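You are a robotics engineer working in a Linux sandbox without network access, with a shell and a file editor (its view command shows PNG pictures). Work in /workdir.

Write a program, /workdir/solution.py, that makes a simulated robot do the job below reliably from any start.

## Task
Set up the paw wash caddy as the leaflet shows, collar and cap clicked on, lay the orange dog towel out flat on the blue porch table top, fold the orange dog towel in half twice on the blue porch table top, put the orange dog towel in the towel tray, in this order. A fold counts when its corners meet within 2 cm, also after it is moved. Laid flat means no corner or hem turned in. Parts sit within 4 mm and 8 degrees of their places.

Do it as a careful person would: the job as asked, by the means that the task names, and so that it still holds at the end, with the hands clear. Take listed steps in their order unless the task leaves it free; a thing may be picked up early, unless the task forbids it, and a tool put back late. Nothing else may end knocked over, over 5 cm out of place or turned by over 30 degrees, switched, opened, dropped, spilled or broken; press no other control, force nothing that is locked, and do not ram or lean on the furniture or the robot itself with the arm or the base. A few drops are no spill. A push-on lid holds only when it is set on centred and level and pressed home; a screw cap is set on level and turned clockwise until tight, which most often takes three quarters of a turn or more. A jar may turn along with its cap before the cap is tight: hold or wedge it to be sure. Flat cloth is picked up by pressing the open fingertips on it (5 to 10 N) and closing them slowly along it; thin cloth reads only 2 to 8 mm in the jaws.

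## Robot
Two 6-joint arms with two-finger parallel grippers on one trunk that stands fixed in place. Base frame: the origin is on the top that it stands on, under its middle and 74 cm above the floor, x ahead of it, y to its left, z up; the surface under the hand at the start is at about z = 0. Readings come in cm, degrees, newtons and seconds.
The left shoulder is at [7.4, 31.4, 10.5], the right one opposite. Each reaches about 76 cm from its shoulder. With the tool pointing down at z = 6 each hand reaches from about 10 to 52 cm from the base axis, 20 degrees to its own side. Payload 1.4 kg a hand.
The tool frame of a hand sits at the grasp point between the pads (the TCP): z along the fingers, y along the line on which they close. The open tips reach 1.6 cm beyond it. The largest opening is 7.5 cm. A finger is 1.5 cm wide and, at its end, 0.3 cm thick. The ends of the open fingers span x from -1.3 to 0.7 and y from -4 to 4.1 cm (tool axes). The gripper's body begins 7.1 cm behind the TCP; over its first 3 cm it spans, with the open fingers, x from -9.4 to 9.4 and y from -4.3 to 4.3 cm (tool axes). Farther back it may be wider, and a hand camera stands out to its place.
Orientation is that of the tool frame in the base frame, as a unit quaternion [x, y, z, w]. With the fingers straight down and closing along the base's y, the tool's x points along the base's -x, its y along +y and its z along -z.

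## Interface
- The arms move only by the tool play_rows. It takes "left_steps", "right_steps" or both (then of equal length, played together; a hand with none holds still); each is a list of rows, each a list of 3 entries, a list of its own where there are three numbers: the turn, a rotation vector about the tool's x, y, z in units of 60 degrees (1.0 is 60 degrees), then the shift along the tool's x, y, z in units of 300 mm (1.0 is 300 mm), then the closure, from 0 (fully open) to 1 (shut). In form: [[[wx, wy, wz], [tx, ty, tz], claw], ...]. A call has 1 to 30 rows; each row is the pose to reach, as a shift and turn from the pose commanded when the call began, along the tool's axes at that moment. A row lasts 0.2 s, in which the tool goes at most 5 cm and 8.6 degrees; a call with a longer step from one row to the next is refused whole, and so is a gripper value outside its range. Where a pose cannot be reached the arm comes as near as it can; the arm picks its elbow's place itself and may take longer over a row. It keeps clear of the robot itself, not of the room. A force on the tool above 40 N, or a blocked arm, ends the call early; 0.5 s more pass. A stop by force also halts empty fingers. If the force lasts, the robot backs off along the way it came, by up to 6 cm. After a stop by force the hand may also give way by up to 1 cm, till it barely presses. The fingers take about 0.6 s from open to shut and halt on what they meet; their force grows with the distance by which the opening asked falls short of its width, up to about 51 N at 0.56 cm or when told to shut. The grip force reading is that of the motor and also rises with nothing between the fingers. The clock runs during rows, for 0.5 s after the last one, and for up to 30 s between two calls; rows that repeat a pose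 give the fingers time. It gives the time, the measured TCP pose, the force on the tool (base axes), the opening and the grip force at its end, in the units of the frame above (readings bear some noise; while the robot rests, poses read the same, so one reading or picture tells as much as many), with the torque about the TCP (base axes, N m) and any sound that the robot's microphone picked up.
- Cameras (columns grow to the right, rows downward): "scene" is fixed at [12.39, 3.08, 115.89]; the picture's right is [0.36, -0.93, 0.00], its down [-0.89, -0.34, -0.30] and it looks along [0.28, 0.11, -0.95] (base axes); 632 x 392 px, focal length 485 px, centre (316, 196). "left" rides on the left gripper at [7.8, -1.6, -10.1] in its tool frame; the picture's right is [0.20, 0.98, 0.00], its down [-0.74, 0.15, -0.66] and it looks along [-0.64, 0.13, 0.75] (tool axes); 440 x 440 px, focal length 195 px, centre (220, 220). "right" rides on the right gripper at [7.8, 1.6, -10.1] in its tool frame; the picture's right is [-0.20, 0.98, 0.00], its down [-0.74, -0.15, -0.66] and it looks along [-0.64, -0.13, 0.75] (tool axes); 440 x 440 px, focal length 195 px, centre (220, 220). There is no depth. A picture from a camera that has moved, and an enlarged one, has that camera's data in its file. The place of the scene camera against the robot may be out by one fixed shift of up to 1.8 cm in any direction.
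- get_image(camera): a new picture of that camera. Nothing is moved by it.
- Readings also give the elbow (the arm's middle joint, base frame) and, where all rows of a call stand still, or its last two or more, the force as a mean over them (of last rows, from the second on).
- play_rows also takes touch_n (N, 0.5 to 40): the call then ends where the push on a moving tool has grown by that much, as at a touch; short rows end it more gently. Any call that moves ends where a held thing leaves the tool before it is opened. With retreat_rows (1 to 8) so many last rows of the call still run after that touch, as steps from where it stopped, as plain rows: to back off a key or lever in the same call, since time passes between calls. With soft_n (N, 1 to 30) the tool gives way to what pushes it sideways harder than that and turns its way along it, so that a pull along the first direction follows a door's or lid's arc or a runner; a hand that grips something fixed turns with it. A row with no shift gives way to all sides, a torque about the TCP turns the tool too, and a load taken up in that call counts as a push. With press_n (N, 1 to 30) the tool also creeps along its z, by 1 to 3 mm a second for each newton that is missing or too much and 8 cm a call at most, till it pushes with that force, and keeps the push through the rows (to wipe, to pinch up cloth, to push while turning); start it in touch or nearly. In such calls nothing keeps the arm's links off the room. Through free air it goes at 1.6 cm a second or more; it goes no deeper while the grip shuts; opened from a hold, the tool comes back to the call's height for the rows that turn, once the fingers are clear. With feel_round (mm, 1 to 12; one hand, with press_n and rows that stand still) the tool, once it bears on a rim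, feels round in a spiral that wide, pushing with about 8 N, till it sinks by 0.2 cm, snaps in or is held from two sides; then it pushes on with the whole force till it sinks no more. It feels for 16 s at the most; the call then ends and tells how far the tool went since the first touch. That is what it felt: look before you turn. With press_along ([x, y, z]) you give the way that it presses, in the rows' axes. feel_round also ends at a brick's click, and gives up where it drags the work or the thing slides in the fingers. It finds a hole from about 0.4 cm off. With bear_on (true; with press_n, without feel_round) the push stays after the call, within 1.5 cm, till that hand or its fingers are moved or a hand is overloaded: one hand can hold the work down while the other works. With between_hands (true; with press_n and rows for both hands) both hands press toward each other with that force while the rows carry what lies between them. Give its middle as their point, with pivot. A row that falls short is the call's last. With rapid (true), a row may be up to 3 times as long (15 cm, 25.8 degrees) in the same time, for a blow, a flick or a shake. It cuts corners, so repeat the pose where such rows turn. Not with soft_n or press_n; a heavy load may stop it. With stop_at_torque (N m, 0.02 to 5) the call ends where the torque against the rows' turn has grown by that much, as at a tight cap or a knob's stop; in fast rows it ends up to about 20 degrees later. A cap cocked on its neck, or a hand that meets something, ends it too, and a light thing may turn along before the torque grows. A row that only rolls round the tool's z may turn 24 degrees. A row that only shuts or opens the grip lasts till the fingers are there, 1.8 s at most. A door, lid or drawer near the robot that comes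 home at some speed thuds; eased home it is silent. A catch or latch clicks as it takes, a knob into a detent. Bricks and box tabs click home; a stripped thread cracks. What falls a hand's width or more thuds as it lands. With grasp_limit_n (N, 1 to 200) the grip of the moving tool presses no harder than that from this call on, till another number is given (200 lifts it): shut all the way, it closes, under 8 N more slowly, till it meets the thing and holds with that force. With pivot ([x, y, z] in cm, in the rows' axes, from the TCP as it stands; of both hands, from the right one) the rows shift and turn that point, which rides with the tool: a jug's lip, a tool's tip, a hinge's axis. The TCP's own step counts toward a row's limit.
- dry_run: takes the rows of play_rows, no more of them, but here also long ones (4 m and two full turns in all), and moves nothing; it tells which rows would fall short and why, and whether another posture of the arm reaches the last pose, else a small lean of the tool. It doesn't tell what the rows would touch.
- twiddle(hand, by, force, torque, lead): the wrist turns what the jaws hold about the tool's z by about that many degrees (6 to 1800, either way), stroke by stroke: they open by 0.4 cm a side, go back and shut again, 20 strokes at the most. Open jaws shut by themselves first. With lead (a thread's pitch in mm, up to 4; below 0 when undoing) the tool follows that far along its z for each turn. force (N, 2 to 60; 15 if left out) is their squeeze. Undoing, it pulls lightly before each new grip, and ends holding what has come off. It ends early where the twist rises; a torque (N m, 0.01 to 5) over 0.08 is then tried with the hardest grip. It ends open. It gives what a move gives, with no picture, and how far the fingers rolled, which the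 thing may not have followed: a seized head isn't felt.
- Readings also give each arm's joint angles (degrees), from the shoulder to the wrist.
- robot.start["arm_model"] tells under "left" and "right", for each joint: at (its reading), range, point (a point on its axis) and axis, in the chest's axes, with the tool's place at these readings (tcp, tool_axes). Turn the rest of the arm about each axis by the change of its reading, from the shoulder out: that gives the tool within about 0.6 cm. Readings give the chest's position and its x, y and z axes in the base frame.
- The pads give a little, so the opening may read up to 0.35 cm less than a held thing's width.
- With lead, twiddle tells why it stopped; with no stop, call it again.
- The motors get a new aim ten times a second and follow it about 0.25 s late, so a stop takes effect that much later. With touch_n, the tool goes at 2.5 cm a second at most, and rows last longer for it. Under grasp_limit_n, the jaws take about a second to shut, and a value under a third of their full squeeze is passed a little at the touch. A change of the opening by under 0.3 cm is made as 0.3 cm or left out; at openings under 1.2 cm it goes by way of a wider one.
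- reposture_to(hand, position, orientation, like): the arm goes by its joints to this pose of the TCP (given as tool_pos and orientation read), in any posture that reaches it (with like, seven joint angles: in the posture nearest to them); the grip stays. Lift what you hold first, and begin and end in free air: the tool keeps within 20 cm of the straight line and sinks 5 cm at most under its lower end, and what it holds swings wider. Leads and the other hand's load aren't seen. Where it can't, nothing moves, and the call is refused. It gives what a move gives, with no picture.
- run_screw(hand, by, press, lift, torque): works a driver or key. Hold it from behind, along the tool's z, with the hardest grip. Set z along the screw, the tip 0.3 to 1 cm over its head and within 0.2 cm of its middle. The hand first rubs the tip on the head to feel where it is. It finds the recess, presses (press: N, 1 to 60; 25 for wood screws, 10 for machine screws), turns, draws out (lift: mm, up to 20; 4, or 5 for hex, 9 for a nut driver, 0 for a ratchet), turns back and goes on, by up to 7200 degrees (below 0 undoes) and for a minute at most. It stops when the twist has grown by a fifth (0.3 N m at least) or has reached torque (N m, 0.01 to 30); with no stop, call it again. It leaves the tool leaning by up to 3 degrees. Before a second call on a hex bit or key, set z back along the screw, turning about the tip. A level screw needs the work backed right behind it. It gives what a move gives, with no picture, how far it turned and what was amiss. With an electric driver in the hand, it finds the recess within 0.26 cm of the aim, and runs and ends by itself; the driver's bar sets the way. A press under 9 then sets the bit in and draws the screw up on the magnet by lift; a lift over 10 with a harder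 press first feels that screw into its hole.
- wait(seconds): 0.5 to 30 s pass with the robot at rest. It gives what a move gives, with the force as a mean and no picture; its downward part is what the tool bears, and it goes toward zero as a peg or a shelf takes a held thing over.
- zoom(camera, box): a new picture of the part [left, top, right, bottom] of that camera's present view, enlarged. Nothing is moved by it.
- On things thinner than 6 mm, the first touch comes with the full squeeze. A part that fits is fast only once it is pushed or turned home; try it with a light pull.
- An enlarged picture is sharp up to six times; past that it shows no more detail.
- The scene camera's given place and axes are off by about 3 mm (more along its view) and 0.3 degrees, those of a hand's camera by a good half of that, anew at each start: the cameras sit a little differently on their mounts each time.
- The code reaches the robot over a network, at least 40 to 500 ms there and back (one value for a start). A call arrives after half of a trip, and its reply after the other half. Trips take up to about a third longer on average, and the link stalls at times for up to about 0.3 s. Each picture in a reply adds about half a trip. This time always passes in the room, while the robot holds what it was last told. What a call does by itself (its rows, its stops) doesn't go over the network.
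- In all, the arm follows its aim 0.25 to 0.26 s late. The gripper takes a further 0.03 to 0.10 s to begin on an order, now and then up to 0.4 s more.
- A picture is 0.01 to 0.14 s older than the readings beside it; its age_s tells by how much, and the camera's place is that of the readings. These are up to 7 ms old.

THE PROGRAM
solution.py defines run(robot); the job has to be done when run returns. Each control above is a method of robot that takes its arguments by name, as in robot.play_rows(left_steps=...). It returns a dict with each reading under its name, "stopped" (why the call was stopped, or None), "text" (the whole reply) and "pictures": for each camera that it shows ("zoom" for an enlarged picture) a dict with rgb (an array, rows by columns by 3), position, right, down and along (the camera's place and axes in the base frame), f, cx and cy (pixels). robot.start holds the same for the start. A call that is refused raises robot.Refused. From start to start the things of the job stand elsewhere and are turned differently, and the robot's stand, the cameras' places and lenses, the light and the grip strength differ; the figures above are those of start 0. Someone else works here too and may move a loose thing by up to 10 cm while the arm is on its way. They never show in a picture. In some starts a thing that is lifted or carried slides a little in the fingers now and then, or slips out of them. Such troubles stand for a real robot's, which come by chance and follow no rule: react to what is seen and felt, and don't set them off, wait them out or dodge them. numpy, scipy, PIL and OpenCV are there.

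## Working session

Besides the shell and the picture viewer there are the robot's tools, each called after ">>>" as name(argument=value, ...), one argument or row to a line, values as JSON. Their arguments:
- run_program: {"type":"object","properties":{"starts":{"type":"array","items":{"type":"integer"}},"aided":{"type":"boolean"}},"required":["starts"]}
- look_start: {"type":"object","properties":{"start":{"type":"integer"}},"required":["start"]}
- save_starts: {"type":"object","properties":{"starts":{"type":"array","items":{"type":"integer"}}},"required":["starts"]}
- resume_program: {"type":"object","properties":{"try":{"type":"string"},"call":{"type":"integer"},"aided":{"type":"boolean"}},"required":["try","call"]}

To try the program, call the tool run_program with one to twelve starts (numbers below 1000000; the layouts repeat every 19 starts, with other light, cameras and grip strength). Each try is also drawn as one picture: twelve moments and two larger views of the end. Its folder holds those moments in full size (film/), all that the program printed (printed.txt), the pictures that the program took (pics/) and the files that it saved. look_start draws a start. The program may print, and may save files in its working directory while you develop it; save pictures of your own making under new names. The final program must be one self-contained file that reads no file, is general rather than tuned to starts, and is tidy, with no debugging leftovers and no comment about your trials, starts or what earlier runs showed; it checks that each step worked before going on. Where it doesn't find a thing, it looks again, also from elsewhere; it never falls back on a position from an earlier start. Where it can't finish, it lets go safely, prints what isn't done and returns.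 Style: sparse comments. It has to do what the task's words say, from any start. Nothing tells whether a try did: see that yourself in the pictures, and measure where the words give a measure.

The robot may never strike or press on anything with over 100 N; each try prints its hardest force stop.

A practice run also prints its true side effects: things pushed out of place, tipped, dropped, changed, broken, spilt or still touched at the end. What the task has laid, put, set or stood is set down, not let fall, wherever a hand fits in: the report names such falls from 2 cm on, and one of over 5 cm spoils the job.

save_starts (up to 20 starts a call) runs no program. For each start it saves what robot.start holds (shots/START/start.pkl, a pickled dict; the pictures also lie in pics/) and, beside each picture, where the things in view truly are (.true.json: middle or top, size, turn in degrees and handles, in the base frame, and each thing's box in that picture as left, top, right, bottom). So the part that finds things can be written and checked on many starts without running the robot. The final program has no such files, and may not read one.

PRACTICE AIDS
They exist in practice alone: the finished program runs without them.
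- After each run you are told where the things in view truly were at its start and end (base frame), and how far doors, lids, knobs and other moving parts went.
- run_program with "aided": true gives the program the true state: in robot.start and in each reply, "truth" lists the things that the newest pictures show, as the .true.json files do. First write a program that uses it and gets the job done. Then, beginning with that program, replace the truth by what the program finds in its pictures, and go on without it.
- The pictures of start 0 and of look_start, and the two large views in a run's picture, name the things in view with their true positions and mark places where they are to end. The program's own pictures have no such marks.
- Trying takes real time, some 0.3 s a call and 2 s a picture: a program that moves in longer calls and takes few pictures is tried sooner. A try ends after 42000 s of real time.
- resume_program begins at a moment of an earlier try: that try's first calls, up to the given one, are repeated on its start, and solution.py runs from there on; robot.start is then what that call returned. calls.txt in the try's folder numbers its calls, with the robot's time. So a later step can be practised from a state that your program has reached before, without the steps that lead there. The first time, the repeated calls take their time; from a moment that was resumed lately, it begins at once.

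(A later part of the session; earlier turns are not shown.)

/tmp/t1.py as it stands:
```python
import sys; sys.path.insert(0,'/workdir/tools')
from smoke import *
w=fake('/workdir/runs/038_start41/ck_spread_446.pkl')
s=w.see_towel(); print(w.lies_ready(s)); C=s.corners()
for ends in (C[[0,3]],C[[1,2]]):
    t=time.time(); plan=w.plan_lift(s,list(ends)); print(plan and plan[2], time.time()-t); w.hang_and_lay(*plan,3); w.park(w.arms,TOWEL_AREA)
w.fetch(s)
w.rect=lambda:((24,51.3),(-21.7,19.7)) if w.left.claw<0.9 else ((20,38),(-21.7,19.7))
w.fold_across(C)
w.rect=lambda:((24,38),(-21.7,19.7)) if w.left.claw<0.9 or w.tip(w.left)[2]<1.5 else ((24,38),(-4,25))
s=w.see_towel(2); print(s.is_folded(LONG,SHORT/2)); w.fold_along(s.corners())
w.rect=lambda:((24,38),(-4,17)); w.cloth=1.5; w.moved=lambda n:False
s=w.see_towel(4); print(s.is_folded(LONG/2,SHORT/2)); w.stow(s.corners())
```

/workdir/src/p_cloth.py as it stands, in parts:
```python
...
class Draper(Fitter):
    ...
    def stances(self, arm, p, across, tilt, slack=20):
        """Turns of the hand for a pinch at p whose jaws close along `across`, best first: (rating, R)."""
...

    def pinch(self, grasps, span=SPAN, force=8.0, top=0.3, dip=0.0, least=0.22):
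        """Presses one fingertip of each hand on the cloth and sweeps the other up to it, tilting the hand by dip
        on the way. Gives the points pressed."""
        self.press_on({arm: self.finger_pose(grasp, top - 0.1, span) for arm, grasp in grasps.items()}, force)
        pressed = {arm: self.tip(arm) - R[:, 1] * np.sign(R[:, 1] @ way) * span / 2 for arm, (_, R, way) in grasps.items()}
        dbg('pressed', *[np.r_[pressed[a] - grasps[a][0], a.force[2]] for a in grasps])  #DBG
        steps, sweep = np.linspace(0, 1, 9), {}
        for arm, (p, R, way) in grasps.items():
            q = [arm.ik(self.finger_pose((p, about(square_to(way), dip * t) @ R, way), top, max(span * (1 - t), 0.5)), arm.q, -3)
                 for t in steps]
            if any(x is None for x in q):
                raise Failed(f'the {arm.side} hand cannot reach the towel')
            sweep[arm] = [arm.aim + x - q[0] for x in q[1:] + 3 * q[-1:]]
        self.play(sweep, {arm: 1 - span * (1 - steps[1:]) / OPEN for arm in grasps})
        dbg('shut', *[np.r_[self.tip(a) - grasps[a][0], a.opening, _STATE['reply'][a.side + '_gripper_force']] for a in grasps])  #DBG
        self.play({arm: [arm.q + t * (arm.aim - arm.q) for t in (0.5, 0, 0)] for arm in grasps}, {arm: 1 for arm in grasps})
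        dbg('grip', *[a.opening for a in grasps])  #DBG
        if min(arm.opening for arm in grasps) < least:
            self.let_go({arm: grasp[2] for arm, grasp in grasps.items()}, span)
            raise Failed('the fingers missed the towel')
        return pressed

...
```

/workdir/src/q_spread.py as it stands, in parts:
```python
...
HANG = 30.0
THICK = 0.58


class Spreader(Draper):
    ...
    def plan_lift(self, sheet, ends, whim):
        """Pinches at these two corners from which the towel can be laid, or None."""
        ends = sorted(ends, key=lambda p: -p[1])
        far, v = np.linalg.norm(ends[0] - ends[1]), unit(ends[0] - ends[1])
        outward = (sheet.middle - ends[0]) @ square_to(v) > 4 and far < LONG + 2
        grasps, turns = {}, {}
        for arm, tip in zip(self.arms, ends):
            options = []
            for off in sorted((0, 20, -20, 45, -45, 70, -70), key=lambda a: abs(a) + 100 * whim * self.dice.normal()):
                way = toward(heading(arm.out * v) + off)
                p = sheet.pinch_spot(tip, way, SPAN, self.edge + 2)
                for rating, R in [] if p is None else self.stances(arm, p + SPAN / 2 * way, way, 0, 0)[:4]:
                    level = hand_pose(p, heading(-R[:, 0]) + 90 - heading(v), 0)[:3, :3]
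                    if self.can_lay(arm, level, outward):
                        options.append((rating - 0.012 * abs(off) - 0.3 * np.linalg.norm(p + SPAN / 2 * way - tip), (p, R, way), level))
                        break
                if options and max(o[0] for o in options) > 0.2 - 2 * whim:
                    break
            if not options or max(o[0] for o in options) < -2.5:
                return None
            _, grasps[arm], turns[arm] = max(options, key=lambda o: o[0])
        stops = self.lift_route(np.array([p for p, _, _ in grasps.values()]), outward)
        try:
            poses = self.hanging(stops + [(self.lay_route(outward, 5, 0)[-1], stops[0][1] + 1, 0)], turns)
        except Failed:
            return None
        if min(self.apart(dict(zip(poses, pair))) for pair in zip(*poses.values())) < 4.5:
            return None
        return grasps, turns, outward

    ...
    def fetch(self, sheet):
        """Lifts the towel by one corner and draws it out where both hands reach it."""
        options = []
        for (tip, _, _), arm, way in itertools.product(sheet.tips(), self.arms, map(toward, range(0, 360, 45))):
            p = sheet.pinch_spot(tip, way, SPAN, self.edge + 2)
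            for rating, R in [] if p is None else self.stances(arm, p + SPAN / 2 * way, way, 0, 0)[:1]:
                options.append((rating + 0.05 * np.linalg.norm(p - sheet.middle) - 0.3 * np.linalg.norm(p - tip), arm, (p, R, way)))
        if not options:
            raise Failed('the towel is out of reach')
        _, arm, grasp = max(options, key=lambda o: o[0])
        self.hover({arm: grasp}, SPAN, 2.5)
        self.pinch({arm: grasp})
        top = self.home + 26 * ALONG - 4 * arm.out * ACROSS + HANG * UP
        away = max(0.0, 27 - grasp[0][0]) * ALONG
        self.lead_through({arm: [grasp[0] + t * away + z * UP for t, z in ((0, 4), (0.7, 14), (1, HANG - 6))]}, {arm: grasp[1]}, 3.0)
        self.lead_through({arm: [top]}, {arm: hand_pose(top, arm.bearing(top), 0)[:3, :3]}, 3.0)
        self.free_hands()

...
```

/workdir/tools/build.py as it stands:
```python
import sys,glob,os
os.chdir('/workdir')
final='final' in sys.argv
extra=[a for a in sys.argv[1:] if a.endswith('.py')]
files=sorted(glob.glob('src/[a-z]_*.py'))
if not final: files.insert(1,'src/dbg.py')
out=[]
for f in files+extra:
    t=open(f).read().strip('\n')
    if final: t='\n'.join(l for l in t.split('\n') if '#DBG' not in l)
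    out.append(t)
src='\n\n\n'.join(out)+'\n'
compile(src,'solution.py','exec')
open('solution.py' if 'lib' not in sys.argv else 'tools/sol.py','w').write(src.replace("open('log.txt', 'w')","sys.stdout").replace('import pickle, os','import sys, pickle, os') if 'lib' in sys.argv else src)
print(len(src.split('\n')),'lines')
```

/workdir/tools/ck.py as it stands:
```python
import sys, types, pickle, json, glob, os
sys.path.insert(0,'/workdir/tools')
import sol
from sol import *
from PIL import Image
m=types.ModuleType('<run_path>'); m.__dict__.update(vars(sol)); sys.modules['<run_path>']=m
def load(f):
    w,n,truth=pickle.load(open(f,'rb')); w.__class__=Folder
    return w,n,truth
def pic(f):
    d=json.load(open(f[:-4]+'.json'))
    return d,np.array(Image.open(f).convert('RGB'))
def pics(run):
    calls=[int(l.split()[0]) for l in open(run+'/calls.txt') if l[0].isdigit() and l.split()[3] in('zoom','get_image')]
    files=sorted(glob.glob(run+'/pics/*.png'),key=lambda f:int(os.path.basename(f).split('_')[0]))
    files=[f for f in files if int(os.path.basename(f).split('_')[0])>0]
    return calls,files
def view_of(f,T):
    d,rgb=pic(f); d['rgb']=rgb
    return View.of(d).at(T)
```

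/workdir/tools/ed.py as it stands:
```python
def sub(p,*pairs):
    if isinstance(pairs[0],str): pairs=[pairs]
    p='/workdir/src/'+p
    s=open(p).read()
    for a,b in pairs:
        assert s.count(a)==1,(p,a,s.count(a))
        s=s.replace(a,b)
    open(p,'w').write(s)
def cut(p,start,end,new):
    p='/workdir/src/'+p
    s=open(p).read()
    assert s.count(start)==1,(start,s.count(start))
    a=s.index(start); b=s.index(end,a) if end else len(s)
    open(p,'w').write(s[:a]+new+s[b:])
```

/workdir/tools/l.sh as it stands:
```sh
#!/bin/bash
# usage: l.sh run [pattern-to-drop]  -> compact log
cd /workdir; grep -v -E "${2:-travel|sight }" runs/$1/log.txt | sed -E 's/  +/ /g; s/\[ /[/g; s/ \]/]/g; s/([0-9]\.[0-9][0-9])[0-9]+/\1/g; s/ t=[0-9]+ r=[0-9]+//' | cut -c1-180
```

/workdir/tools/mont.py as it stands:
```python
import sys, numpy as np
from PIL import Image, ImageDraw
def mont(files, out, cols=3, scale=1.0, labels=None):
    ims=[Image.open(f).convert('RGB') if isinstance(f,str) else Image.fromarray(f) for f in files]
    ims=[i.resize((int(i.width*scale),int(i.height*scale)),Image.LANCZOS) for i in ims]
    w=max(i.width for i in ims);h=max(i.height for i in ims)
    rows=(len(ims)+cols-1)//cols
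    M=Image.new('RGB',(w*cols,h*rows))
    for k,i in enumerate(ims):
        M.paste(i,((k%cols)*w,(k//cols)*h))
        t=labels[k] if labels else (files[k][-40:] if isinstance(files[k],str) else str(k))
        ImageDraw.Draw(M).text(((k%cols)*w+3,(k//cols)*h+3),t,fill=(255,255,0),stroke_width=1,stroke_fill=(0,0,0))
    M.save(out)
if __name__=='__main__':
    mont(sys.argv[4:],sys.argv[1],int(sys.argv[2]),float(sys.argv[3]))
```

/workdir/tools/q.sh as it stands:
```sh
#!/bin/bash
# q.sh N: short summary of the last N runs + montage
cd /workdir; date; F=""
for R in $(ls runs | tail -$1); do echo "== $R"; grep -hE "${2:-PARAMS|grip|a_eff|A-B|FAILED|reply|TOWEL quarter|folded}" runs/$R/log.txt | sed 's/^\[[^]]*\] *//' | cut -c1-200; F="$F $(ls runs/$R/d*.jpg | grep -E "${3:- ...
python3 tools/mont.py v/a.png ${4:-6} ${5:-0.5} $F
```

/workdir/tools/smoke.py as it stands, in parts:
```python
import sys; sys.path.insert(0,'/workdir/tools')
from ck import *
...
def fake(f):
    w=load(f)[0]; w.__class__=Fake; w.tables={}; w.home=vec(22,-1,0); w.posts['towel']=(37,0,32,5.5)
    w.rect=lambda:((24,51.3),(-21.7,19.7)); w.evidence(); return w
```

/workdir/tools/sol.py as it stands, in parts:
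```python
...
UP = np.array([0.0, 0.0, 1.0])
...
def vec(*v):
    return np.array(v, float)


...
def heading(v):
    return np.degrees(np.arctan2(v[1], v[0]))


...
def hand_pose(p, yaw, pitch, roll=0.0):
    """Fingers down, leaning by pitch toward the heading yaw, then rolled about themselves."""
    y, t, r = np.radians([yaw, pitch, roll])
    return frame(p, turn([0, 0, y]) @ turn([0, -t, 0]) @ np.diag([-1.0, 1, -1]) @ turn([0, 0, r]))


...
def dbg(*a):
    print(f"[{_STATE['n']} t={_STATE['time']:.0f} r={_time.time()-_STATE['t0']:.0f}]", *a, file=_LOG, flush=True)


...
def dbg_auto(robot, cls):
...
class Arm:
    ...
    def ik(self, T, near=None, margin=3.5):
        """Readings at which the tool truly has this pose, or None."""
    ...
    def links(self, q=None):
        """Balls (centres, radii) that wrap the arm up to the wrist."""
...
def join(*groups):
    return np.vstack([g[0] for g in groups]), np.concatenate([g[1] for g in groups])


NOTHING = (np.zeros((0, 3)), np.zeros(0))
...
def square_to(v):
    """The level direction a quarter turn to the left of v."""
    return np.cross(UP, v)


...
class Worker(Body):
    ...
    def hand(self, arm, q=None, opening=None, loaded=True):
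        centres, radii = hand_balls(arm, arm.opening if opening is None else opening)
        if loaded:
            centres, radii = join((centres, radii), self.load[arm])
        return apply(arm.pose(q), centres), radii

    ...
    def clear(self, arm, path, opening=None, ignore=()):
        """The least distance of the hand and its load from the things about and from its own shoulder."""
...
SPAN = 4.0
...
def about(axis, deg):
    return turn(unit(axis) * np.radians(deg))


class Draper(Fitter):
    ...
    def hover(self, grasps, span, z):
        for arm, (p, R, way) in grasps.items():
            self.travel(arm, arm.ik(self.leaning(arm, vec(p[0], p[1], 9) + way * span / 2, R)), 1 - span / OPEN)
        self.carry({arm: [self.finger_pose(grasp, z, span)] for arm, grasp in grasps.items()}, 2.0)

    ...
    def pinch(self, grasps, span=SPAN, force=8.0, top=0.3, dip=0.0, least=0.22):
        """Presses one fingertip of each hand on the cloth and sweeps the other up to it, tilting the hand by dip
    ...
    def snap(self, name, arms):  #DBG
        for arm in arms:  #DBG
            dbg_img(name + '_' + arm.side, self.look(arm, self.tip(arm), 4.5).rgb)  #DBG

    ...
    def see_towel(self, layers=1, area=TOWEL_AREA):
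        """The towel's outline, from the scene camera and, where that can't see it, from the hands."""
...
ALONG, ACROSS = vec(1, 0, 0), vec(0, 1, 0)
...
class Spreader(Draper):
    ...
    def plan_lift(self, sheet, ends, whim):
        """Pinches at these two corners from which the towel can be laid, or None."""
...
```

```bash
cd /workdir && sed -i 's/w.home=vec(22,-1,0);/w.home=vec(22,-1,0); w.edge=19.5;/' tools/smoke.py && sed -i 's/w.plan_lift(s,list(ends))/w.plan_lift(s,list(ends),0)/' /tmp/t1.py && python3 /tmp/t1.py 2>&1 | grep -v "travel\|stretch" | cut -c1-150 | tail -30
cat > /tmp/exp.py <<'E'
def run(robot):
    L=open('/workdir/queue.txt').read().splitlines(); open('/workdir/queue.txt','w').write('\n'.join(L[1:])); exec(L[0],globals())
    w=dbg_auto(robot,Folder); dbg('PARAMS',L[0]); w.edge=w.home[0]-2.5
    s=w.see_towel()
    ends=[vec(38.5,-23.75,0),vec(41.5,17.35,0)]
    grasps,turns,outward=w.plan_lift(s,ends,0)
    dbg('grasps',*[np.r_[g[0][:2],heading(g[2]),np.degrees(np.arcsin(g[1][2,0]))] for g in grasps.values()])
    grasps={a:(p,about(square_to(way),TILT)@R,way) for a,(p,R,way) in grasps.items()}
    w.hover(grasps,SPAN,2.5); w.snap('shut0',w.arms)
    w.pinch(grasps,SPAN,FORCE,0.3,DIP,-1); w.snap('shut1',w.arms)
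E
cat > queue.txt <<'E'
TILT,FORCE,DIP=0,8,0
TILT,FORCE,DIP=3,8,0
TILT,FORCE,DIP=-3,8,0
TILT,FORCE,DIP=0,8,10
E
python3 tools/build.py /tmp/exp.py
```

```text
[0 t=0 r=17] corner left [35.97 19.72] [ 1.75 -0.16] tip [20.08 17.69 12.47]
[0 t=0 r=17] corner right [ 36.03 -21.68] [1.75 0.1 ] tip [ 19.97 -19.76  12.86]
[0 t=0 r=18] corner left [37.72 19.56] [0.15 0.  ] tip [32.81 17.04  8.86]
[0 t=0 r=18] corner right [ 37.78 -21.58] [0.21 0.  ] tip [ 33.61 -20.45   8.94]
[0 t=0 r=18] corner left [37.87 19.56] [ 0.1  -0.05] tip [36.22 17.36  3.19]
[0 t=0 r=18] corner right [ 37.99 -21.58] [-0.05  0.08] tip [ 37.06 -20.71   3.26]
[0 t=0 r=18] placed [0.28 0.17 0.86] [ 0.37 -0.14  0.82]
[0 t=0 r=18] placed [-0.75 -0.33 -1.79] [-0.56  0.24 -1.33]
[0 t=0 r=19] folded? [[24.1, 19.3], [37.8, 19.3], [37.8, -21.7], [24.1, -21.7]] [-0.38  0.01 -0.4  -0.  ] 1.006 ledge 0.6
True
[0 t=0 r=19] corner left [37.75 19.35] [-0.3  0.3] tip [33.59 18.82  7.27]
[0 t=0 r=19] pressed [-0.2   0.86 -1.22 -1.3 ]
[0 t=0 r=19] shut [-0.29  1.02 -1.47  0.45  0.  ]
[0 t=0 r=19] grip 0.45
[0 t=0 r=19] holds [2.14 4.7 ]
[0 t=0 r=19] corner None [37.75 -3.  ] [-0.04 -0.89] tip None
[0 t=0 r=19] a 2.1362764682719626 a_eff 1.4382867292664727 b 4.701962637800529 0.45
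[0 t=0 r=19] corner left [37.7  -3.89] [-0.15  0.39] tip [33.07  9.   14.52]
[0 t=0 r=20] corner left [37.56 -3.5 ] [-0.2  -0.35] tip [32.15  0.45  6.76]
[0 t=0 r=20] placed [0.31 0.17 0.5 ]
[0 t=0 r=20] placed [-0.78 -0.23 -1.25]
[0 t=0 r=20] folded? [[24.1, 16.3], [37.4, 16.3], [37.4, -3.9], [24.1, -3.9]] [-0.44 -0.36 -0.45 -0.37] 0.97 ledge 0.5
True
[0 t=0 r=21] corner right [37.35 -3.93] [-0.9   0.15] tip [33.03 -1.84  6.58]
[0 t=0 r=21] pressed [-0.41 -1.71 -1.52 -0.9 ]
[0 t=0 r=21] shut [-0.38 -1.86 -2.03  1.5   0.  ]
[0 t=0 r=21] grip 1.5
[0 t=0 r=21] holds [3.99 4.9 ]
[0 t=0 r=21] opening 1.5
[0 t=0 r=21] opening 1.5
2534 lines
```

>>> resume_program(
  try="043_start50",
  call=486,
  aided=true,
)

```text
start 50: the program ran to its end; ended at 730 s after 14 calls; force stops 0; side effects: pw towel is still touched; picture: runs/055_start50/film.png
truly, at the start (base frame, cm): paw washer middle [32.3, 5.9, 4.1], turned 176.0 degrees; paw soap middle [25.3, 29.3, 5.0], turned 2.0 degrees; paw balm stick middle [34.9, 15.8, 3.8], turned -2.0 degrees; mud brush middle [31.0, 33.1, 3.5], turned 152.0 degrees; bristle liner middle [37.9, 29.0, 4.5], turned -98.0 degrees; splash collar middle [44.6, 49.1, 1.4], turned -167.0 degrees; balm cap middle [35.0, 52.1, 1.1], turned 51.0 degrees; orange dog towel middle [42.3, -0.8, 2.2], its own corners [[48.3, -0.3, 0.3], [51.7, 8.2, 0.3], [46.1, 0.0, 6.0], [32.0, -15.2, 2.3]], 26% lying open; blue porch table top top [57.5, 0.0, 0.0], turned -180.0 degrees; tray top [40.0, -35.0, 0.4], turned -90.0 degrees; towel tray middle [40.0, -35.0, 1.5], turned -90.0 degrees; paw wash caddy middle [50.0, 29.5, 1.5], turned -90.0 degrees
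truly, at the end (base frame, cm): paw washer middle [53.2, 32.7, 4.6], turned -137.0 degrees; paw soap middle [54.2, 25.3, 5.5], turned -32.0 degrees; paw balm stick middle [46.0, 25.1, 4.3], turned 18.0 degrees; mud brush middle [45.2, 32.7, 4.0], turned 150.0 degrees; bristle liner middle [53.3, 32.7, 5.4], turned -111.0 degrees; splash collar middle [53.2, 32.7, 8.9], turned 171.0 degrees; balm cap middle [46.0, 25.1, 7.5], turned 7.0 degrees; orange dog towel middle [31.1, -1.9, 0.6], its own corners [[36.5, -19.6, 0.3], [37.2, -21.1, 0.2], [40.9, 14.4, 0.2], [32.1, 20.1, 0.3]], 55% lying open; blue porch table top top [57.5, 0.0, 0.0], turned -180.0 degrees; tray top [40.0, -35.0, 0.4], turned -90.0 degrees; towel tray middle [40.0, -35.0, 1.5], turned -90.0 degrees; paw wash caddy middle [50.1, 29.5, 1.5], turned -90.0 degrees; leaflet middle [70.9, 18.2, 13.3], turned -88.0 degrees
```

```bash
cd /workdir && cat queue.txt; echo; tools/q.sh 1 'PARAMS|grasps|pressed|shut|grip|FAILED|reply' 'shut|sheet' 5 0.6
```

```text
TILT,FORCE,DIP=3,8,0
TILT,FORCE,DIP=-3,8,0
TILT,FORCE,DIP=0,8,10
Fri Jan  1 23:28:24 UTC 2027
== 055_start50
PARAMS TILT,FORCE,DIP=0,8,0
grasps [40.   12.6  85.83  0.  ] [ 36.75 -19.   -74.17  16.  ]
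pressed [-0.14  0.1   0.2   9.7 ] [-0.08 -0.06  0.33 10.4 ]
shut [-0.09  0.88  0.19  0.34 30.9 ] [ 0.04 -0.83  0.32  0.3  57.2 ]
grip 0.34 0.3
```

View /workdir/v/a.png

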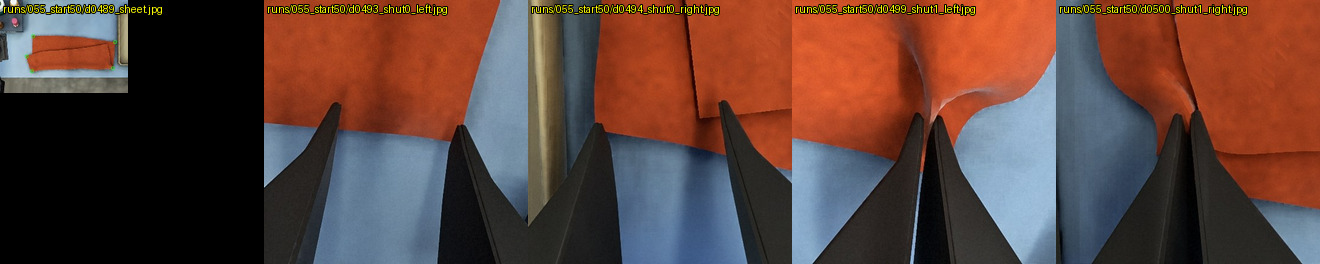

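>>> resume_program(
  try="043_start50",
  call=486,
  aided=true,
)

```text
start 50: the program ran to its end; ended at 734 s after 14 calls; force stops 0; side effects: pw towel is still touched; picture: runs/056_start50/film.png
truly, at the start (base frame, cm): paw washer middle [32.3, 5.9, 4.1], turned 176.0 degrees; paw soap middle [25.3, 29.3, 5.0], turned 2.0 degrees; paw balm stick middle [34.9, 15.8, 3.8], turned -2.0 degrees; mud brush middle [31.0, 33.1, 3.5], turned 152.0 degrees; bristle liner middle [37.9, 29.0, 4.5], turned -98.0 degrees; splash collar middle [44.6, 49.1, 1.4], turned -167.0 degrees; balm cap middle [35.0, 52.1, 1.1], turned 51.0 degrees; orange dog towel middle [42.3, -0.8, 2.2], its own corners [[48.3, -0.3, 0.3], [51.7, 8.2, 0.3], [46.1, 0.0, 6.0], [32.0, -15.2, 2.3]], 26% lying open; blue porch table top top [57.5, 0.0, 0.0], turned -180.0 degrees; tray top [40.0, -35.0, 0.4], turned -90.0 degrees; towel tray middle [40.0, -35.0, 1.5], turned -90.0 degrees; paw wash caddy middle [50.0, 29.5, 1.5], turned -90.0 degrees
truly, at the end (base frame, cm): paw washer middle [53.2, 32.7, 4.6], turned -137.0 degrees; paw soap middle [54.2, 25.3, 5.5], turned -32.0 degrees; paw balm stick middle [46.0, 25.1, 4.3], turned 18.0 degrees; mud brush middle [45.2, 32.7, 4.0], turned 150.0 degrees; bristle liner middle [53.3, 32.7, 5.4], turned -111.0 degrees; splash collar middle [53.2, 32.7, 8.9], turned 171.0 degrees; balm cap middle [46.0, 25.1, 7.5], turned 7.0 degrees; orange dog towel middle [31.0, -2.2, 0.6], its own corners [[36.3, -20.0, 0.4], [37.0, -21.6, 0.2], [40.6, 14.9, 0.3], [31.4, 20.2, 0.3]], 57% lying open; blue porch table top top [57.5, 0.0, 0.0], turned -180.0 degrees; tray top [40.0, -35.0, 0.4], turned -90.0 degrees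; towel tray middle [40.0, -35.0, 1.5], turned -90.0 degrees; paw wash caddy middle [50.1, 29.5, 1.5], turned -90.0 degrees; leaflet middle [70.9, 18.2, 13.3], turned -88.0 degrees
```

>>> resume_program(
  try="043_start50",
  call=486,
  aided=true,
)

```text
start 50: the program ran to its end; ended at 734 s after 14 calls; force stops 0; side effects: pw towel is still touched; picture: runs/057_start50/film.png
truly, at the start (base frame, cm): paw washer middle [32.3, 5.9, 4.1], turned 176.0 degrees; paw soap middle [25.3, 29.3, 5.0], turned 2.0 degrees; paw balm stick middle [34.9, 15.8, 3.8], turned -2.0 degrees; mud brush middle [31.0, 33.1, 3.5], turned 152.0 degrees; bristle liner middle [37.9, 29.0, 4.5], turned -98.0 degrees; splash collar middle [44.6, 49.1, 1.4], turned -167.0 degrees; balm cap middle [35.0, 52.1, 1.1], turned 51.0 degrees; orange dog towel middle [42.3, -0.8, 2.2], its own corners [[48.3, -0.3, 0.3], [51.7, 8.2, 0.3], [46.1, 0.0, 6.0], [32.0, -15.2, 2.3]], 26% lying open; blue porch table top top [57.5, 0.0, 0.0], turned -180.0 degrees; tray top [40.0, -35.0, 0.4], turned -90.0 degrees; towel tray middle [40.0, -35.0, 1.5], turned -90.0 degrees; paw wash caddy middle [50.0, 29.5, 1.5], turned -90.0 degrees
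truly, at the end (base frame, cm): paw washer middle [53.2, 32.7, 4.6], turned -137.0 degrees; paw soap middle [54.2, 25.3, 5.5], turned -32.0 degrees; paw balm stick middle [46.0, 25.1, 4.3], turned 18.0 degrees; mud brush middle [45.2, 32.7, 4.0], turned 150.0 degrees; bristle liner middle [53.3, 32.7, 5.4], turned -111.0 degrees; splash collar middle [53.2, 32.7, 8.9], turned 171.0 degrees; balm cap middle [46.0, 25.1, 7.5], turned 7.0 degrees; orange dog towel middle [31.1, -1.9, 0.6], its own corners [[36.5, -19.5, 0.4], [36.6, -21.6, 0.3], [40.8, 14.9, 0.2], [32.1, 20.1, 0.3]], 54% lying open; blue porch table top top [57.5, 0.0, 0.0], turned -180.0 degrees; tray top [40.0, -35.0, 0.4], turned -90.0 degrees; towel tray middle [40.0, -35.0, 1.5], turned -90.0 degrees; paw wash caddy middle [50.1, 29.5, 1.5], turned -90.0 degrees; leaflet middle [70.9, 18.2, 13.3], turned -88.0 degrees
```

>>> resume_program(
  try="043_start50",
  call=486,
  aided=true,
)

```text
start 50: the program ran to its end; ended at 729 s after 14 calls; force stops 0; side effects: pw towel is still touched; picture: runs/058_start50/film.png
truly, at the start (base frame, cm): paw washer middle [32.3, 5.9, 4.1], turned 176.0 degrees; paw soap middle [25.3, 29.3, 5.0], turned 2.0 degrees; paw balm stick middle [34.9, 15.8, 3.8], turned -2.0 degrees; mud brush middle [31.0, 33.1, 3.5], turned 152.0 degrees; bristle liner middle [37.9, 29.0, 4.5], turned -98.0 degrees; splash collar middle [44.6, 49.1, 1.4], turned -167.0 degrees; balm cap middle [35.0, 52.1, 1.1], turned 51.0 degrees; orange dog towel middle [42.3, -0.8, 2.2], its own corners [[48.3, -0.3, 0.3], [51.7, 8.2, 0.3], [46.1, 0.0, 6.0], [32.0, -15.2, 2.3]], 26% lying open; blue porch table top top [57.5, 0.0, 0.0], turned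 -180.0 degrees; tray top [40.0, -35.0, 0.4], turned -90.0 degrees; towel tray middle [40.0, -35.0, 1.5], turned -90.0 degrees; paw wash caddy middle [50.0, 29.5, 1.5], turned -90.0 degrees
truly, at the end (base frame, cm): paw washer middle [53.2, 32.7, 4.6], turned -137.0 degrees; paw soap middle [54.2, 25.3, 5.5], turned -32.0 degrees; paw balm stick middle [46.0, 25.1, 4.3], turned 18.0 degrees; mud brush middle [45.2, 32.7, 4.0], turned 150.0 degrees; bristle liner middle [53.3, 32.7, 5.4], turned -111.0 degrees; splash collar middle [53.2, 32.7, 8.9], turned 171.0 degrees; balm cap middle [46.0, 25.1, 7.5], turned 7.0 degrees; orange dog towel middle [31.0, -1.8, 0.6], its own corners [[36.4, -19.4, 0.3], [37.1, -20.9, 0.1], [40.8, 14.6, 0.2], [31.8, 20.2, 0.3]], 55% lying open; blue porch table top top [57.5, 0.0, 0.0], turned -180.0 degrees; tray top [40.0, -35.0, 0.4], turned -90.0 degrees; towel tray middle [40.0, -35.0, 1.5], turned -90.0 degrees; paw wash caddy middle [50.1, 29.5, 1.5], turned -90.0 degrees; leaflet middle [70.9, 18.2, 13.3], turned -88.0 degrees
```

```bash
cd /workdir && tools/q.sh 3 'PARAMS|pressed|shut|grip|FAILED|reply' 'shut1' 6 0.6
```

```text
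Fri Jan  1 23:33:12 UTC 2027
== 056_start50
PARAMS TILT,FORCE,DIP=3,8,0
pressed [-0.12  0.09  0.34 10.9 ] [ 0.01 -0.    0.36 10.9 ]
shut [-0.05  1.36  0.18  0.   38.  ] [ 0.15 -1.08  0.3   0.68 12.6 ]
grip 0.0 0.57
== 057_start50
PARAMS TILT,FORCE,DIP=-3,8,0
pressed [-0.1   0.06  0.17 12.6 ] [-0.02 -0.01  0.34 10.6 ]
shut [-0.03  0.84  0.19  0.34 30.8 ] [ 0.12 -0.71  0.36  0.65 11.4 ]
grip 0.34 0.27
== 058_start50
PARAMS TILT,FORCE,DIP=0,8,10
pressed [-0.14  0.11  0.22  9.7 ] [-0.01 -0.    0.33 10.9 ]
shut [-0.18  0.94  0.18  0.34 30.8 ] [ 0.03 -0.54  0.28  0.61 11.3 ]
grip 0.34 0.53
```

```bash
cd /workdir && cat > /tmp/e2.py <<'E'
import sys; sys.path.insert(0,'/workdir/tools')
from ed import *
sub('p_cloth.py',('top=0.3, dip=0.0, least=0.22','top=0.3, dip=8.0, least=0.22'))
sub('q_spread.py',
('self.stances(arm, p + SPAN / 2 * way, way, 0, 0)[:4]','self.stances(arm, p + SPAN / 2 * way, way, TILT, 0)[:4]'),
('self.stances(arm, p + SPAN / 2 * way, way, 0, 0)[:1]','self.stances(arm, p + SPAN / 2 * way, way, TILT, 0)[:1]'),
('THICK = 0.58','THICK = 0.58\nTILT = -1.5'))
E
python3 /tmp/e2.py
ls runs/043_start41 runs/043_start41/pics | head -90 | tr '\n' ' '; echo; ls runs/043_start49/ck* runs/043_start54/ck*; tools/l.sh 043_start41 | sed -n '1,200p' | grep -v "find\|moved?" | head -42
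```

```text
runs/043_start41: calls.txt ck_failed_100.pkl ck_failed_120.pkl ck_failed_140.pkl ck_failed_59.pkl ck_failed_80.pkl d0006_mark.jpg d0008_mark.jpg d0010_mark.jpg d0012_mark.jpg d0014_mark.jpg d0016_mark.jpg d0018_mark.jpg d0020_mark.jpg d0022_mark.jpg d0024_mark.jpg d0026_mark.jpg d0028_mark.jpg d0047_see_washer.jpg d0053_see_washer.jpg d0055_gripped_washer.jpg d0057_held_washer.jpg d0059_failed.jpg d0079_see_washer.jpg d0080_failed.jpg d0099_see_washer.jpg d0100_failed.jpg d0119_see_washer.jpg d0120_failed.jpg d0139_see_washer.jpg d0140_failed.jpg film film.png log.txt pics printed.txt solution.py  runs/043_start41/pics: 000_left.json 000_left.png 000_right.json 000_right.png 000_scene.json 000_scene.png 006_scene.json 006_scene.png 007_zoom.json 007_zoom.png 009_zoom.json 009_zoom.png 012_zoom.json 012_zoom.png 014_zoom.json 014_zoom.png 017_zoom.json 017_zoom.png 019_zoom.json 019_zoom.png 022_zoom.json 022_zoom.png 024_zoom.json 024_zoom.png 027_zoom.json 027_zoom.png 029_zoom.json 029_zoom.png 032_zoom.json 032_zoom.png 034_zoom.json 034_zoom.png 037_zoom.json 037_zoom.png 039_left.json 039_left.png 040_left.json 040_left.png 043_left.json 043_left.png 045_left.json 045_left.png 047_left.json 047_left.png 050_left.json 050_left.png 052_scene.json 052_scene.png 053_zoom.json 053_zoom.png 
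runs/043_start49/ck_failed_103.pkl
runs/043_start49/ck_failed_124.pkl
runs/043_start49/ck_failed_145.pkl
runs/043_start49/ck_failed_166.pkl
runs/043_start49/ck_failed_187.pkl
runs/043_start49/ck_failed_61.pkl
runs/043_start54/ck_failed_107.pkl
runs/043_start54/ck_failed_154.pkl
runs/043_start54/ck_failed_174.pkl
runs/043_start54/ck_failed_194.pkl
runs/043_start54/ck_failed_214.pkl
runs/043_start54/ck_failed_234.pkl
[45] scan washer [35.25 35.57 0.] 0.96
[45] scan liner [37.11 10.69 0.] 0.87
[45] scan collar [43.22 44.86 0.] 0.88
[45] scan soap [30.83 26.27 0.] 0.68
[45] scan brush [26.62 38.98 0.] 0.83
[45] scan balm [34.85 19.4 0.] 0.83
[45] scan cap [27.63 31.79 0.] 0.93
[45] plan washer [2.44 28. 10.77]
[47] see washer [-0.01 -0.06 0.02] 0.82 0.86
[53] see washer [-0.08 0.15 -0.04] 0.71 0.82
[53] at grasp [0.05 -0.11 0.08] 0.48
[54] grip 5.5 5.6 35.7
[55] gripped [0.09 -0.17 -0.02] [-0.57 0.18] 0.8 -0.9 [-0.09 0.22 -0.04]
[57] held washer [0.06 -0. -0.01] [-0.32 0.02] [0.66 0.67 0.67] true [0.15 0.21 -0.]
[58] reply play_rows stopped in row 5 (left hand): the held thing left the tool; the commanded pose is now the measured one {'stopped in row 5 (left hand)': 'the held thing left th
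[58] FAILED washer the left hand was stopped on its way: stopped in row 5 (left hand): the held thing left the tool; the commanded pose is now the measured one
[77] scan washer [37. 42.25 0.] 0.76
[77] scan liner [37.13 10.68 0.] 0.88
[77] scan collar [44.37 48.44 0.] 0.84
[77] scan soap [30.79 26.31 0.] 0.7
[77] scan brush [26.68 39.13 0.] 0.85
[77] scan balm [34.73 19.42 0.] 0.83
[77] scan cap [27.59 31.79 0.] 0.92
[77] plan washer [2.44 28. 21.54]
[79] see washer [-0.17 -0.18 0.] 0.23 0.8
[79] FAILED washer a part was moved
[97] scan washer [37.05 42.22 0.] 0.76
[97] scan liner [37.16 10.69 0.] 0.89
[97] scan collar [44.41 48.37 0.] 0.83
[97] scan soap [30.75 26.32 0.] 0.72
[97] scan brush [26.68 39.13 0.] 0.84
[97] scan balm [34.8 19.42 0.] 0.83
[97] scan cap [27.6 31.85 0.] 0.92
[97] plan washer [2.44 28. 21.47]
[99] see washer [-0.21 -0.14 0.01] 0.25 0.79
[99] FAILED washer a part was moved
[117] scan washer [37.04 42.19 0.] 0.76
[117] scan liner [37.2 10.69 0.] 0.88
[117] scan collar [44.38 48.37 0.] 0.83
[117] scan soap [30.79 26.31 0.] 0.71
[117] scan brush [26.68 39.07 0.] 0.85
[117] scan balm [34.8 19.42 0.] 0.83
```

```bash
cd /workdir && ls runs/043_start41/pics/*.png | tr '\n' ' ' | sed 's#runs/043_start41/pics/##g'; echo; ls runs/043_start49/pics/*.png | tr '\n' ' ' | sed 's#runs/043_start49/pics/##g'; python3 tools/mont.py v/a.png 4 0.8 runs/043_start41/d0059_failed.jpg runs/043_start41/d0080_failed.jpg runs/043_start41/d0079_see_washer.jpg runs/043_start49/d0103_failed.jpg runs/043_start49/d0124_failed.jpg runs/043_start49/d0123_see_liner.jpg runs/043_start54/d0153_see_liner.jpg runs/043_start54/d0107_failed.jpg
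```

```text
000_left.png 000_right.png 000_scene.png 006_scene.png 007_zoom.png 009_zoom.png 012_zoom.png 014_zoom.png 017_zoom.png 019_zoom.png 022_zoom.png 024_zoom.png 027_zoom.png 029_zoom.png 032_zoom.png 034_zoom.png 037_zoom.png 039_left.png 040_left.png 043_left.png 045_left.png 047_left.png 050_left.png 052_scene.png 053_zoom.png 054_zoom.png 057_zoom.png 058_zoom.png 059_zoom.png 060_left.png 064_zoom.png 066_zoom.png 068_zoom.png 071_left.png 077_zoom.png 080_left.png 082_left.png 084_left.png 087_left.png 089_left.png 092_zoom.png 093_zoom.png 096_zoom.png 097_left.png 102_zoom.png 104_left.png 107_left.png 109_left.png 111_left.png 114_left.png 116_zoom.png 117_zoom.png 120_zoom.png 121_left.png 125_zoom.png 128_left.png 130_left.png 132_left.png 134_left.png 137_left.png 139_zoom.png 140_zoom.png 143_zoom.png 144_left.png 148_zoom.png 151_left.png 153_left.png 155_left.png 157_left.png 159_left.png 162_zoom.png 163_zoom.png 165_zoom.png 166_left.png 
000_left.png 000_right.png 000_scene.png 006_scene.png 007_zoom.png 009_zoom.png 012_zoom.png 014_zoom.png 017_zoom.png 019_zoom.png 022_zoom.png 024_zoom.png 027_zoom.png 029_zoom.png 032_zoom.png 034_zoom.png 037_zoom.png 039_left.png 040_left.png 043_left.png 045_left.png 047_left.png 050_left.png 052_scene.png 053_zoom.png 054_zoom.png 057_zoom.png 058_zoom.png 059_zoom.png 060_left.png 064_zoom.png 066_zoom.png 068_zoom.png 071_zoom.png 072_zoom.png 073_left.png 077_zoom.png 079_zoom.png 080_zoom.png 083_zoom.png 084_zoom.png 086_zoom.png 087_zoom.png 090_zoom.png 091_zoom.png 093_zoom.png 094_zoom.png 098_zoom.png 100_zoom.png 104_zoom.png 107_zoom.png 108_zoom.png 109_zoom.png 110_left.png 113_zoom.png 116_zoom.png 118_zoom.png 120_zoom.png 122_left.png 129_zoom.png 131_left.png 133_left.png 136_left.png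 138_left.png 140_left.png 143_zoom.png 144_zoom.png 146_zoom.png 147_left.png 154_zoom.png 156_left.png 158_left.png 161_left.png 163_left.png 165_left.png 167_zoom.png 168_zoom.png 171_zoom.png 172_left.png 177_zoom.png 180_left.png 182_left.png 184_left.png 187_left.png 189_left.png 191_zoom.png 192_zoom.png 195_zoom.png 196_left.png 201_zoom.png 204_left.png 206_left.png 208_left.png 210_left.png 212_left.png 214_zoom.png 215_zoom.png 218_zoom.png 219_left.png 
```

View /workdir/v/a.png

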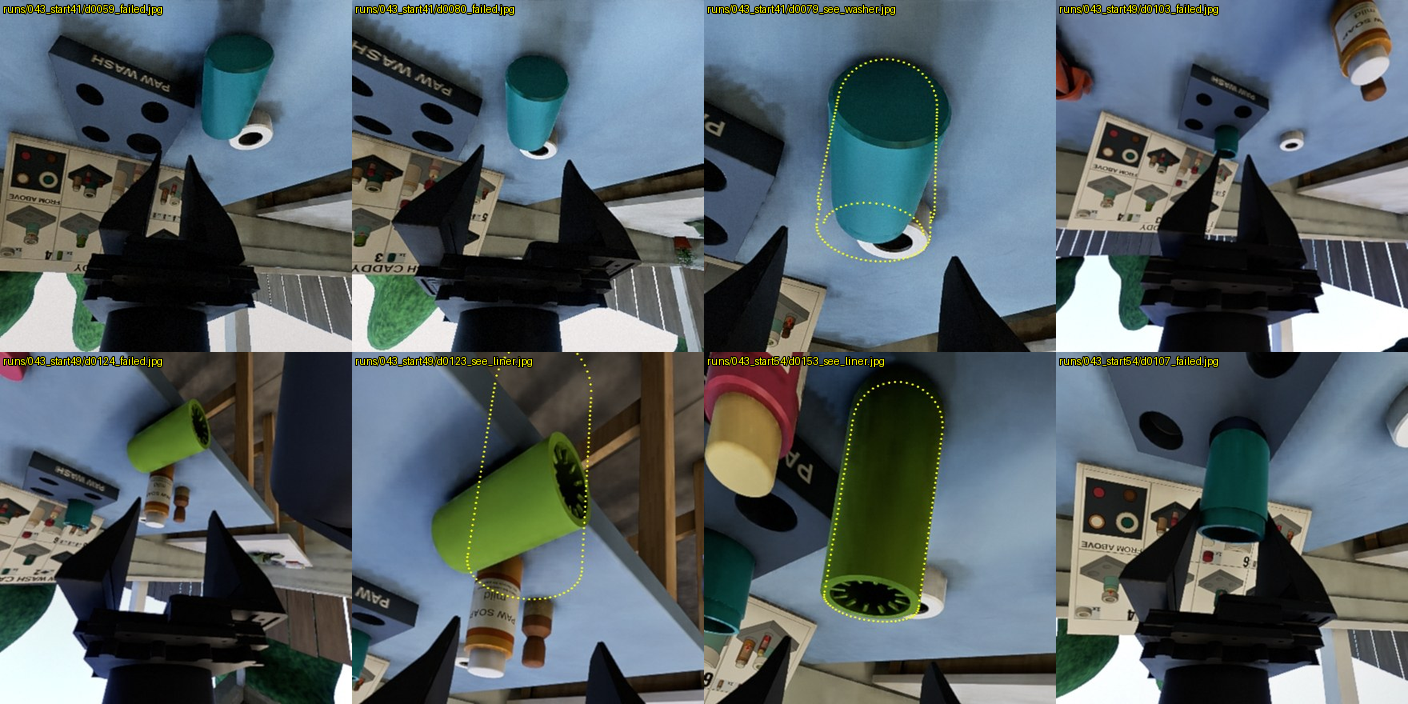

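```bash
cd /workdir && python3 tools/build.py lib && cat > /tmp/t10.py <<'E'
import sys; sys.path.insert(0,'/workdir/tools')
from ck import *
w=load('/workdir/runs/043_start41/ck_failed_80.pkl')[0]
arm=w.left; w.posts={}; w.load[arm]=NOTHING
print(arm.range)
def ok(T,op=5.6):
    q=arm.ik(T,margin=5)
    if q is None: return '.'
    c,r=w.hand(arm,q,op)
    L,rl=arm.links(q)
    if (c[:,2]-r)[np.linalg.norm(c-T[:3,3],axis=1)>3].min()<0.3: return '_'
    if (L[-6:,2]-rl[-6:]).min()<0.5: return 'w'
    return '#' if w.clear(arm,[q],op)>0.5 else 'b'
print('swing -120..120 step 15')
for name,z,ps in (('pick',2.4,(-45,-35,-28,-20,20,30,40,45)),('down',5.6,(45,50,55,62,70,-45,-50,-55,-60))):
  for p in ps:
    print(name,'%4d'%p,'  '.join(''.join(ok(hand_pose(arm.base+r*ALONG+z*UP,s,p)) for s in range(-120,121,15)) for r in (13,19,25,31,37,43,49)))
E
python3 /tmp/t10.py
```

```text
2523 lines
[[-148.  173.]
 [ -88.  118.]
 [   2.  175.]
 [ -88.   88.]
 [   2.  178.]
 [-118.  118.]]
swing -120..120 step 15
pick  -45 _________________  ______.....______  ____........_____  ____.........____  ___...........___  ___...........___  __.............__
pick  -35 bbbb#########bbbb  #################  ######.....######  #####.......#####  ####.........####  ###...........###  ##.............##
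pick  -28 bbbbbb#######bbbb  #################  #################  #####......######  ####.........####  ###...........###  ##.............##
pick  -20 bbbbbbbbbbb##bbbb  #################  #################  #################  #####.......#####  ####.........####  ##.............##
pick   20 .bbbbbbbbbbbbbb..  .#####bbbb######.  .###############.  .###############.  .###############.  .###############.  ...###########...
pick   30 ..bbbbbbbbbbbb...  ..####bbbb#####..  ..#############..  ..#############..  ..#############..  .##############..  ...###########...
pick   40 ...bbbbbbbbbb....  ...###bbbb####...  ..#############..  ..#############..  ..#############..  ..#############..  ...###########...
pick   45 ....bbbbbbbbb....  ...###bbbb####...  ...###########...  ..#############..  ..#############..  ..#############..  ...###########...
down   45 ....bbbbbbbbb....  ...###bbbb####...  ...###########...  ..#############..  ..#############..  ...###########...  ...###########...
down   50 ....bbbb.bbb.....  ...###bbbb###....  ...####bb#####...  ...###########...  ..############...  ...###########...  ...###########...
down   55 .....bb..bbb.....  ....##bbbb###....  ...####bb#####...  ...###########...  ...###########...  ...###########...  ...###########...
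down   62 ......b..bb......  ....##bb.bb##....  ....#########....  ...###########...  ...###########...  ...###########...  ...###########...
down   70 .................  ....._....__.....  ....___...___....  ...._________....  ...___________...  ...___________...  ...___________...
down  -45 bbb##......##bbbb  ####........#####  ####.........####  ###...........###  ###...........###  ##............###  ##.............##
down  -50 bbb##.......#bbbb  ####.........####  ###..........####  ###...........###  ###...........###  ##.............##  ##.............##
down  -55 bbb#........##bbb  ###..........####  ###...........###  ###...........###  ##............###  ##.............##  ##.............##
down  -60 ____.........____  ___...........___  ___...........___  __............___  __.............__  __.............__  __.............__
```

```bash
cd /workdir && tools/l.sh 043_start54 'travel|sight |scan|moved|find|held' | sed -n '1,200p' | awk 'NR>4' | head -52 | cut -c1-130; echo ....; tools/l.sh 043_start55 'travel|sight |scan|find|held' | grep -A3 -B5 "FAILED b" | head -50 | cut -c1-130; echo ...; tools/l.sh 043_start49 'travel|sight |scan|find|held' | grep -A4 -B3 "FAILED washer" | cut -c1-130
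```

```text
[54] grip 5.5 5.6 37.6
[55] gripped [0.12 0.11 -0.01] [-0.47 0.03] 0.82 -0.8 [-0.13 -0.04 0.05]
[60] seat [-0.91 0.06 0.53] 0.89
[63] seat [-0.48 -0.09 0.34] 0.86
[63] hover [-0.66 0.08 0.84] [11.49 0.93]
[66] seat [-0.58 -0.13 0.47] 0.96
[66] hover [-0.04 0.1 1.07] [10.83 0.86]
[67] in [0.03 -0.04 -0.88] [11.39 0.63] [0.24 -1.3 -0.31 -0.45 0.4 -0.17]
[68] in [0.16 0.05 -0.65] [3.17 0.1] [0.18 -1.29 1.3 -1.85 0.35 -0.03]
[69] entered? [0.19 0.04 -0.65] [2.85 0.17]
[73] seat [-0.73 -0.12 0.52] 0.92
[73] hover [0.01 -0.18 1.37] [11.36 0.86]
[76] seat [-0.62 -0.11 0.45] 0.94
[76] hover [-0.36 0.03 1.1] [11.42 0.82]
[79] seat [-0.59 -0.11 0.43] 0.92
[79] hover [-0.01 0.15 1.35] [10.41 0.59]
[82] seat [-0.66 -0.14 0.51] 0.95
[82] hover [-0.17 0. 1.13] [11.33 0.54]
[83] in [0.15 -0.08 -0.8] [10.77 0.85] [0.07 -1.18 -0.23 -0.38 -0.16 0.42]
[84] in [0.13 -0.03 -0.66] [2.67 0.33] [0.17 -1.16 1.22 -1.75 0.58 -0.4]
[85] entered? [0.16 -0.03 -0.66] [2.45 0.35]
[89] seat [-0.62 -0.1 0.5] 0.96
[89] hover [-0.07 -0.18 1.39] [10.78 0.85]
[92] seat [-0.62 -0.08 0.46] 0.94
[92] hover [-0.26 -0. 1.09] [11.42 0.47]
[93] in [0.16 0.08 -1.] [11.18 0.84] [-0.09 -1.74 0.31 -0.73 -0.5 0.06]
[94] in [0.18 -0.03 -0.64] [2.54 0.31] [0.13 -0.96 0.78 -1.37 0.5 -0.02]
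[95] entered? [0.21 -0.03 -0.64] [2.31 0.37]
[99] seat [-0.66 -0.06 0.52] 0.97
[99] hover [-0.01 -0.12 1.2] [11.06 1.05]
[102] seat [-0.63 -0.07 0.49] 0.95
[102] hover [-0.18 0.09 1.23] [11.16 0.65]
[103] in [-0.13 0.04 -0.76] [11.31 0.76] [0.26 -1.35 0.21 -1.1 0.4 0.56]
[104] in [-0.02 0.11 -0.66] [2.83 0.09] [0.28 -1.14 1.14 -1.82 0.52 -0.23]
[105] entered? [0. 0.11 -0.67] [2.63 0.17]
[106] FAILED washer the washer does not go in
[113] seat [-0.71 0.09 0.65] 0.9
[116] seat [-0.61 -0.12 0.43] 0.95
[116] hover [-0.24 0.28 1.47] [10.87 0.8]
[119] seat [-0.59 -0.1 0.49] 0.93
[119] hover [-0.08 0.05 1.24] [10.8 0.59]
[120] in [-0.07 -0.1 -0.52] [11.16 0.87] [0.26 -1.25 0.65 -1.36 0.37 0.42]
[121] in [0.11 0.02 -0.69] [2.95 0.18] [0.25 -1.4 1.61 -1.97 0.46 -0.55]
[122] entered? [0.12 0.02 -0.7] [2.92 0.18]
[126] seat [-0.62 -0.08 0.45] 0.89
[126] hover [-0.2 -0.15 1.3] [11.21 0.78]
[129] seat [-0.6 -0.11 0.49] 0.96
[129] hover [-0.06 0. 1.15] [10.95 0.63]
[130] in [-0.03 0.03 -0.9] [11.22 0.69] [0.01 -1.12 -0.26 -0.51 -0.56 -0.34]
[131] in [0.02 0.02 -0.66] [2.73 0.3] [0.21 -0.9 0.82 -1.49 0.22 -0.35]
[132] entered? [0.03 0.02 -0.66] [2.64 0.34]
[136] seat [-0.67 -0.08 0.47] 0.95
....
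[193] see brush [0. 0.01 -0.01] 0.97 0.61
[193] at grasp [-0.18 -0.06 -0.15] 0.43
[194] grip 2.27 2.4 36.7
[195] gripped [0.01 -0.02 0.03] [0.14 -0.47] 0.89 0.1 [0.66 -0.04 0.12]
[200] seat [0.29 -0.16 0.27] 0.22
[200] FAILED brush the place for the brush is not where it was
[204] moved? caddy 0.99
[207] seat [0.32 -0.3 0.04] 0.78
[210] seat [0.39 -0.48 0.1] 0.72
--
[229] at grasp [0.18 -0.08 0.16] 0.33
[230] grip 2.48 2.6 36.1
[231] gripped [-0.08 -0.08 -0.02] [-0.07 0.28] 0.95 -0.1 [0.38 -0.26 -0.02]
[236] seat [0.48 -0.33 0.34] 0.69
[239] seat [0.37 -0.07 -0.3] 0.27
[239] FAILED balm the place for the balm is not where it was
[243] moved? caddy 1.0
[246] seat [0.38 -0.29 0.06] 0.9
[249] seat [0.14 0.01 -0.05] 0.21
[249] FAILED balm the place for the balm is not where it was
[253] moved? caddy 1.0
[256] seat [0.35 -0.24 0.04] 0.93
[259] seat [0.4 -0.08 0.32] 0.27
[259] FAILED balm the place for the balm is not where it was
[263] moved? caddy 1.0
[266] seat [0.25 -0.3 0.16] 0.81
[269] seat [-0.03 -0.2 -0.17] 0.19
[269] FAILED balm the place for the balm is not where it was
[273] moved? caddy 1.0
[276] seat [0.29 -0.33 0.03] 0.87
[279] seat [0.25 -0.14 -0.18] 0.41
...
[54] grip 5.45 5.6 36.5
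[55] gripped [0.17 0.09 -0.08] [-0.71 0.61] 0.78 -0.9 [-0.14 -0.04 -0.12]
[60] seat [0.38 -0.08 0.14] 0.12
[60] FAILED washer the place for the washer is not where it was
[64] moved? caddy 1.0
[67] seat [0.33 0.25 0.17] 0.91
[70] seat [0.39 0.15 0.4] 0.96
[70] hover [-0.28 0.13 1.01] [11.14 0.54]
```

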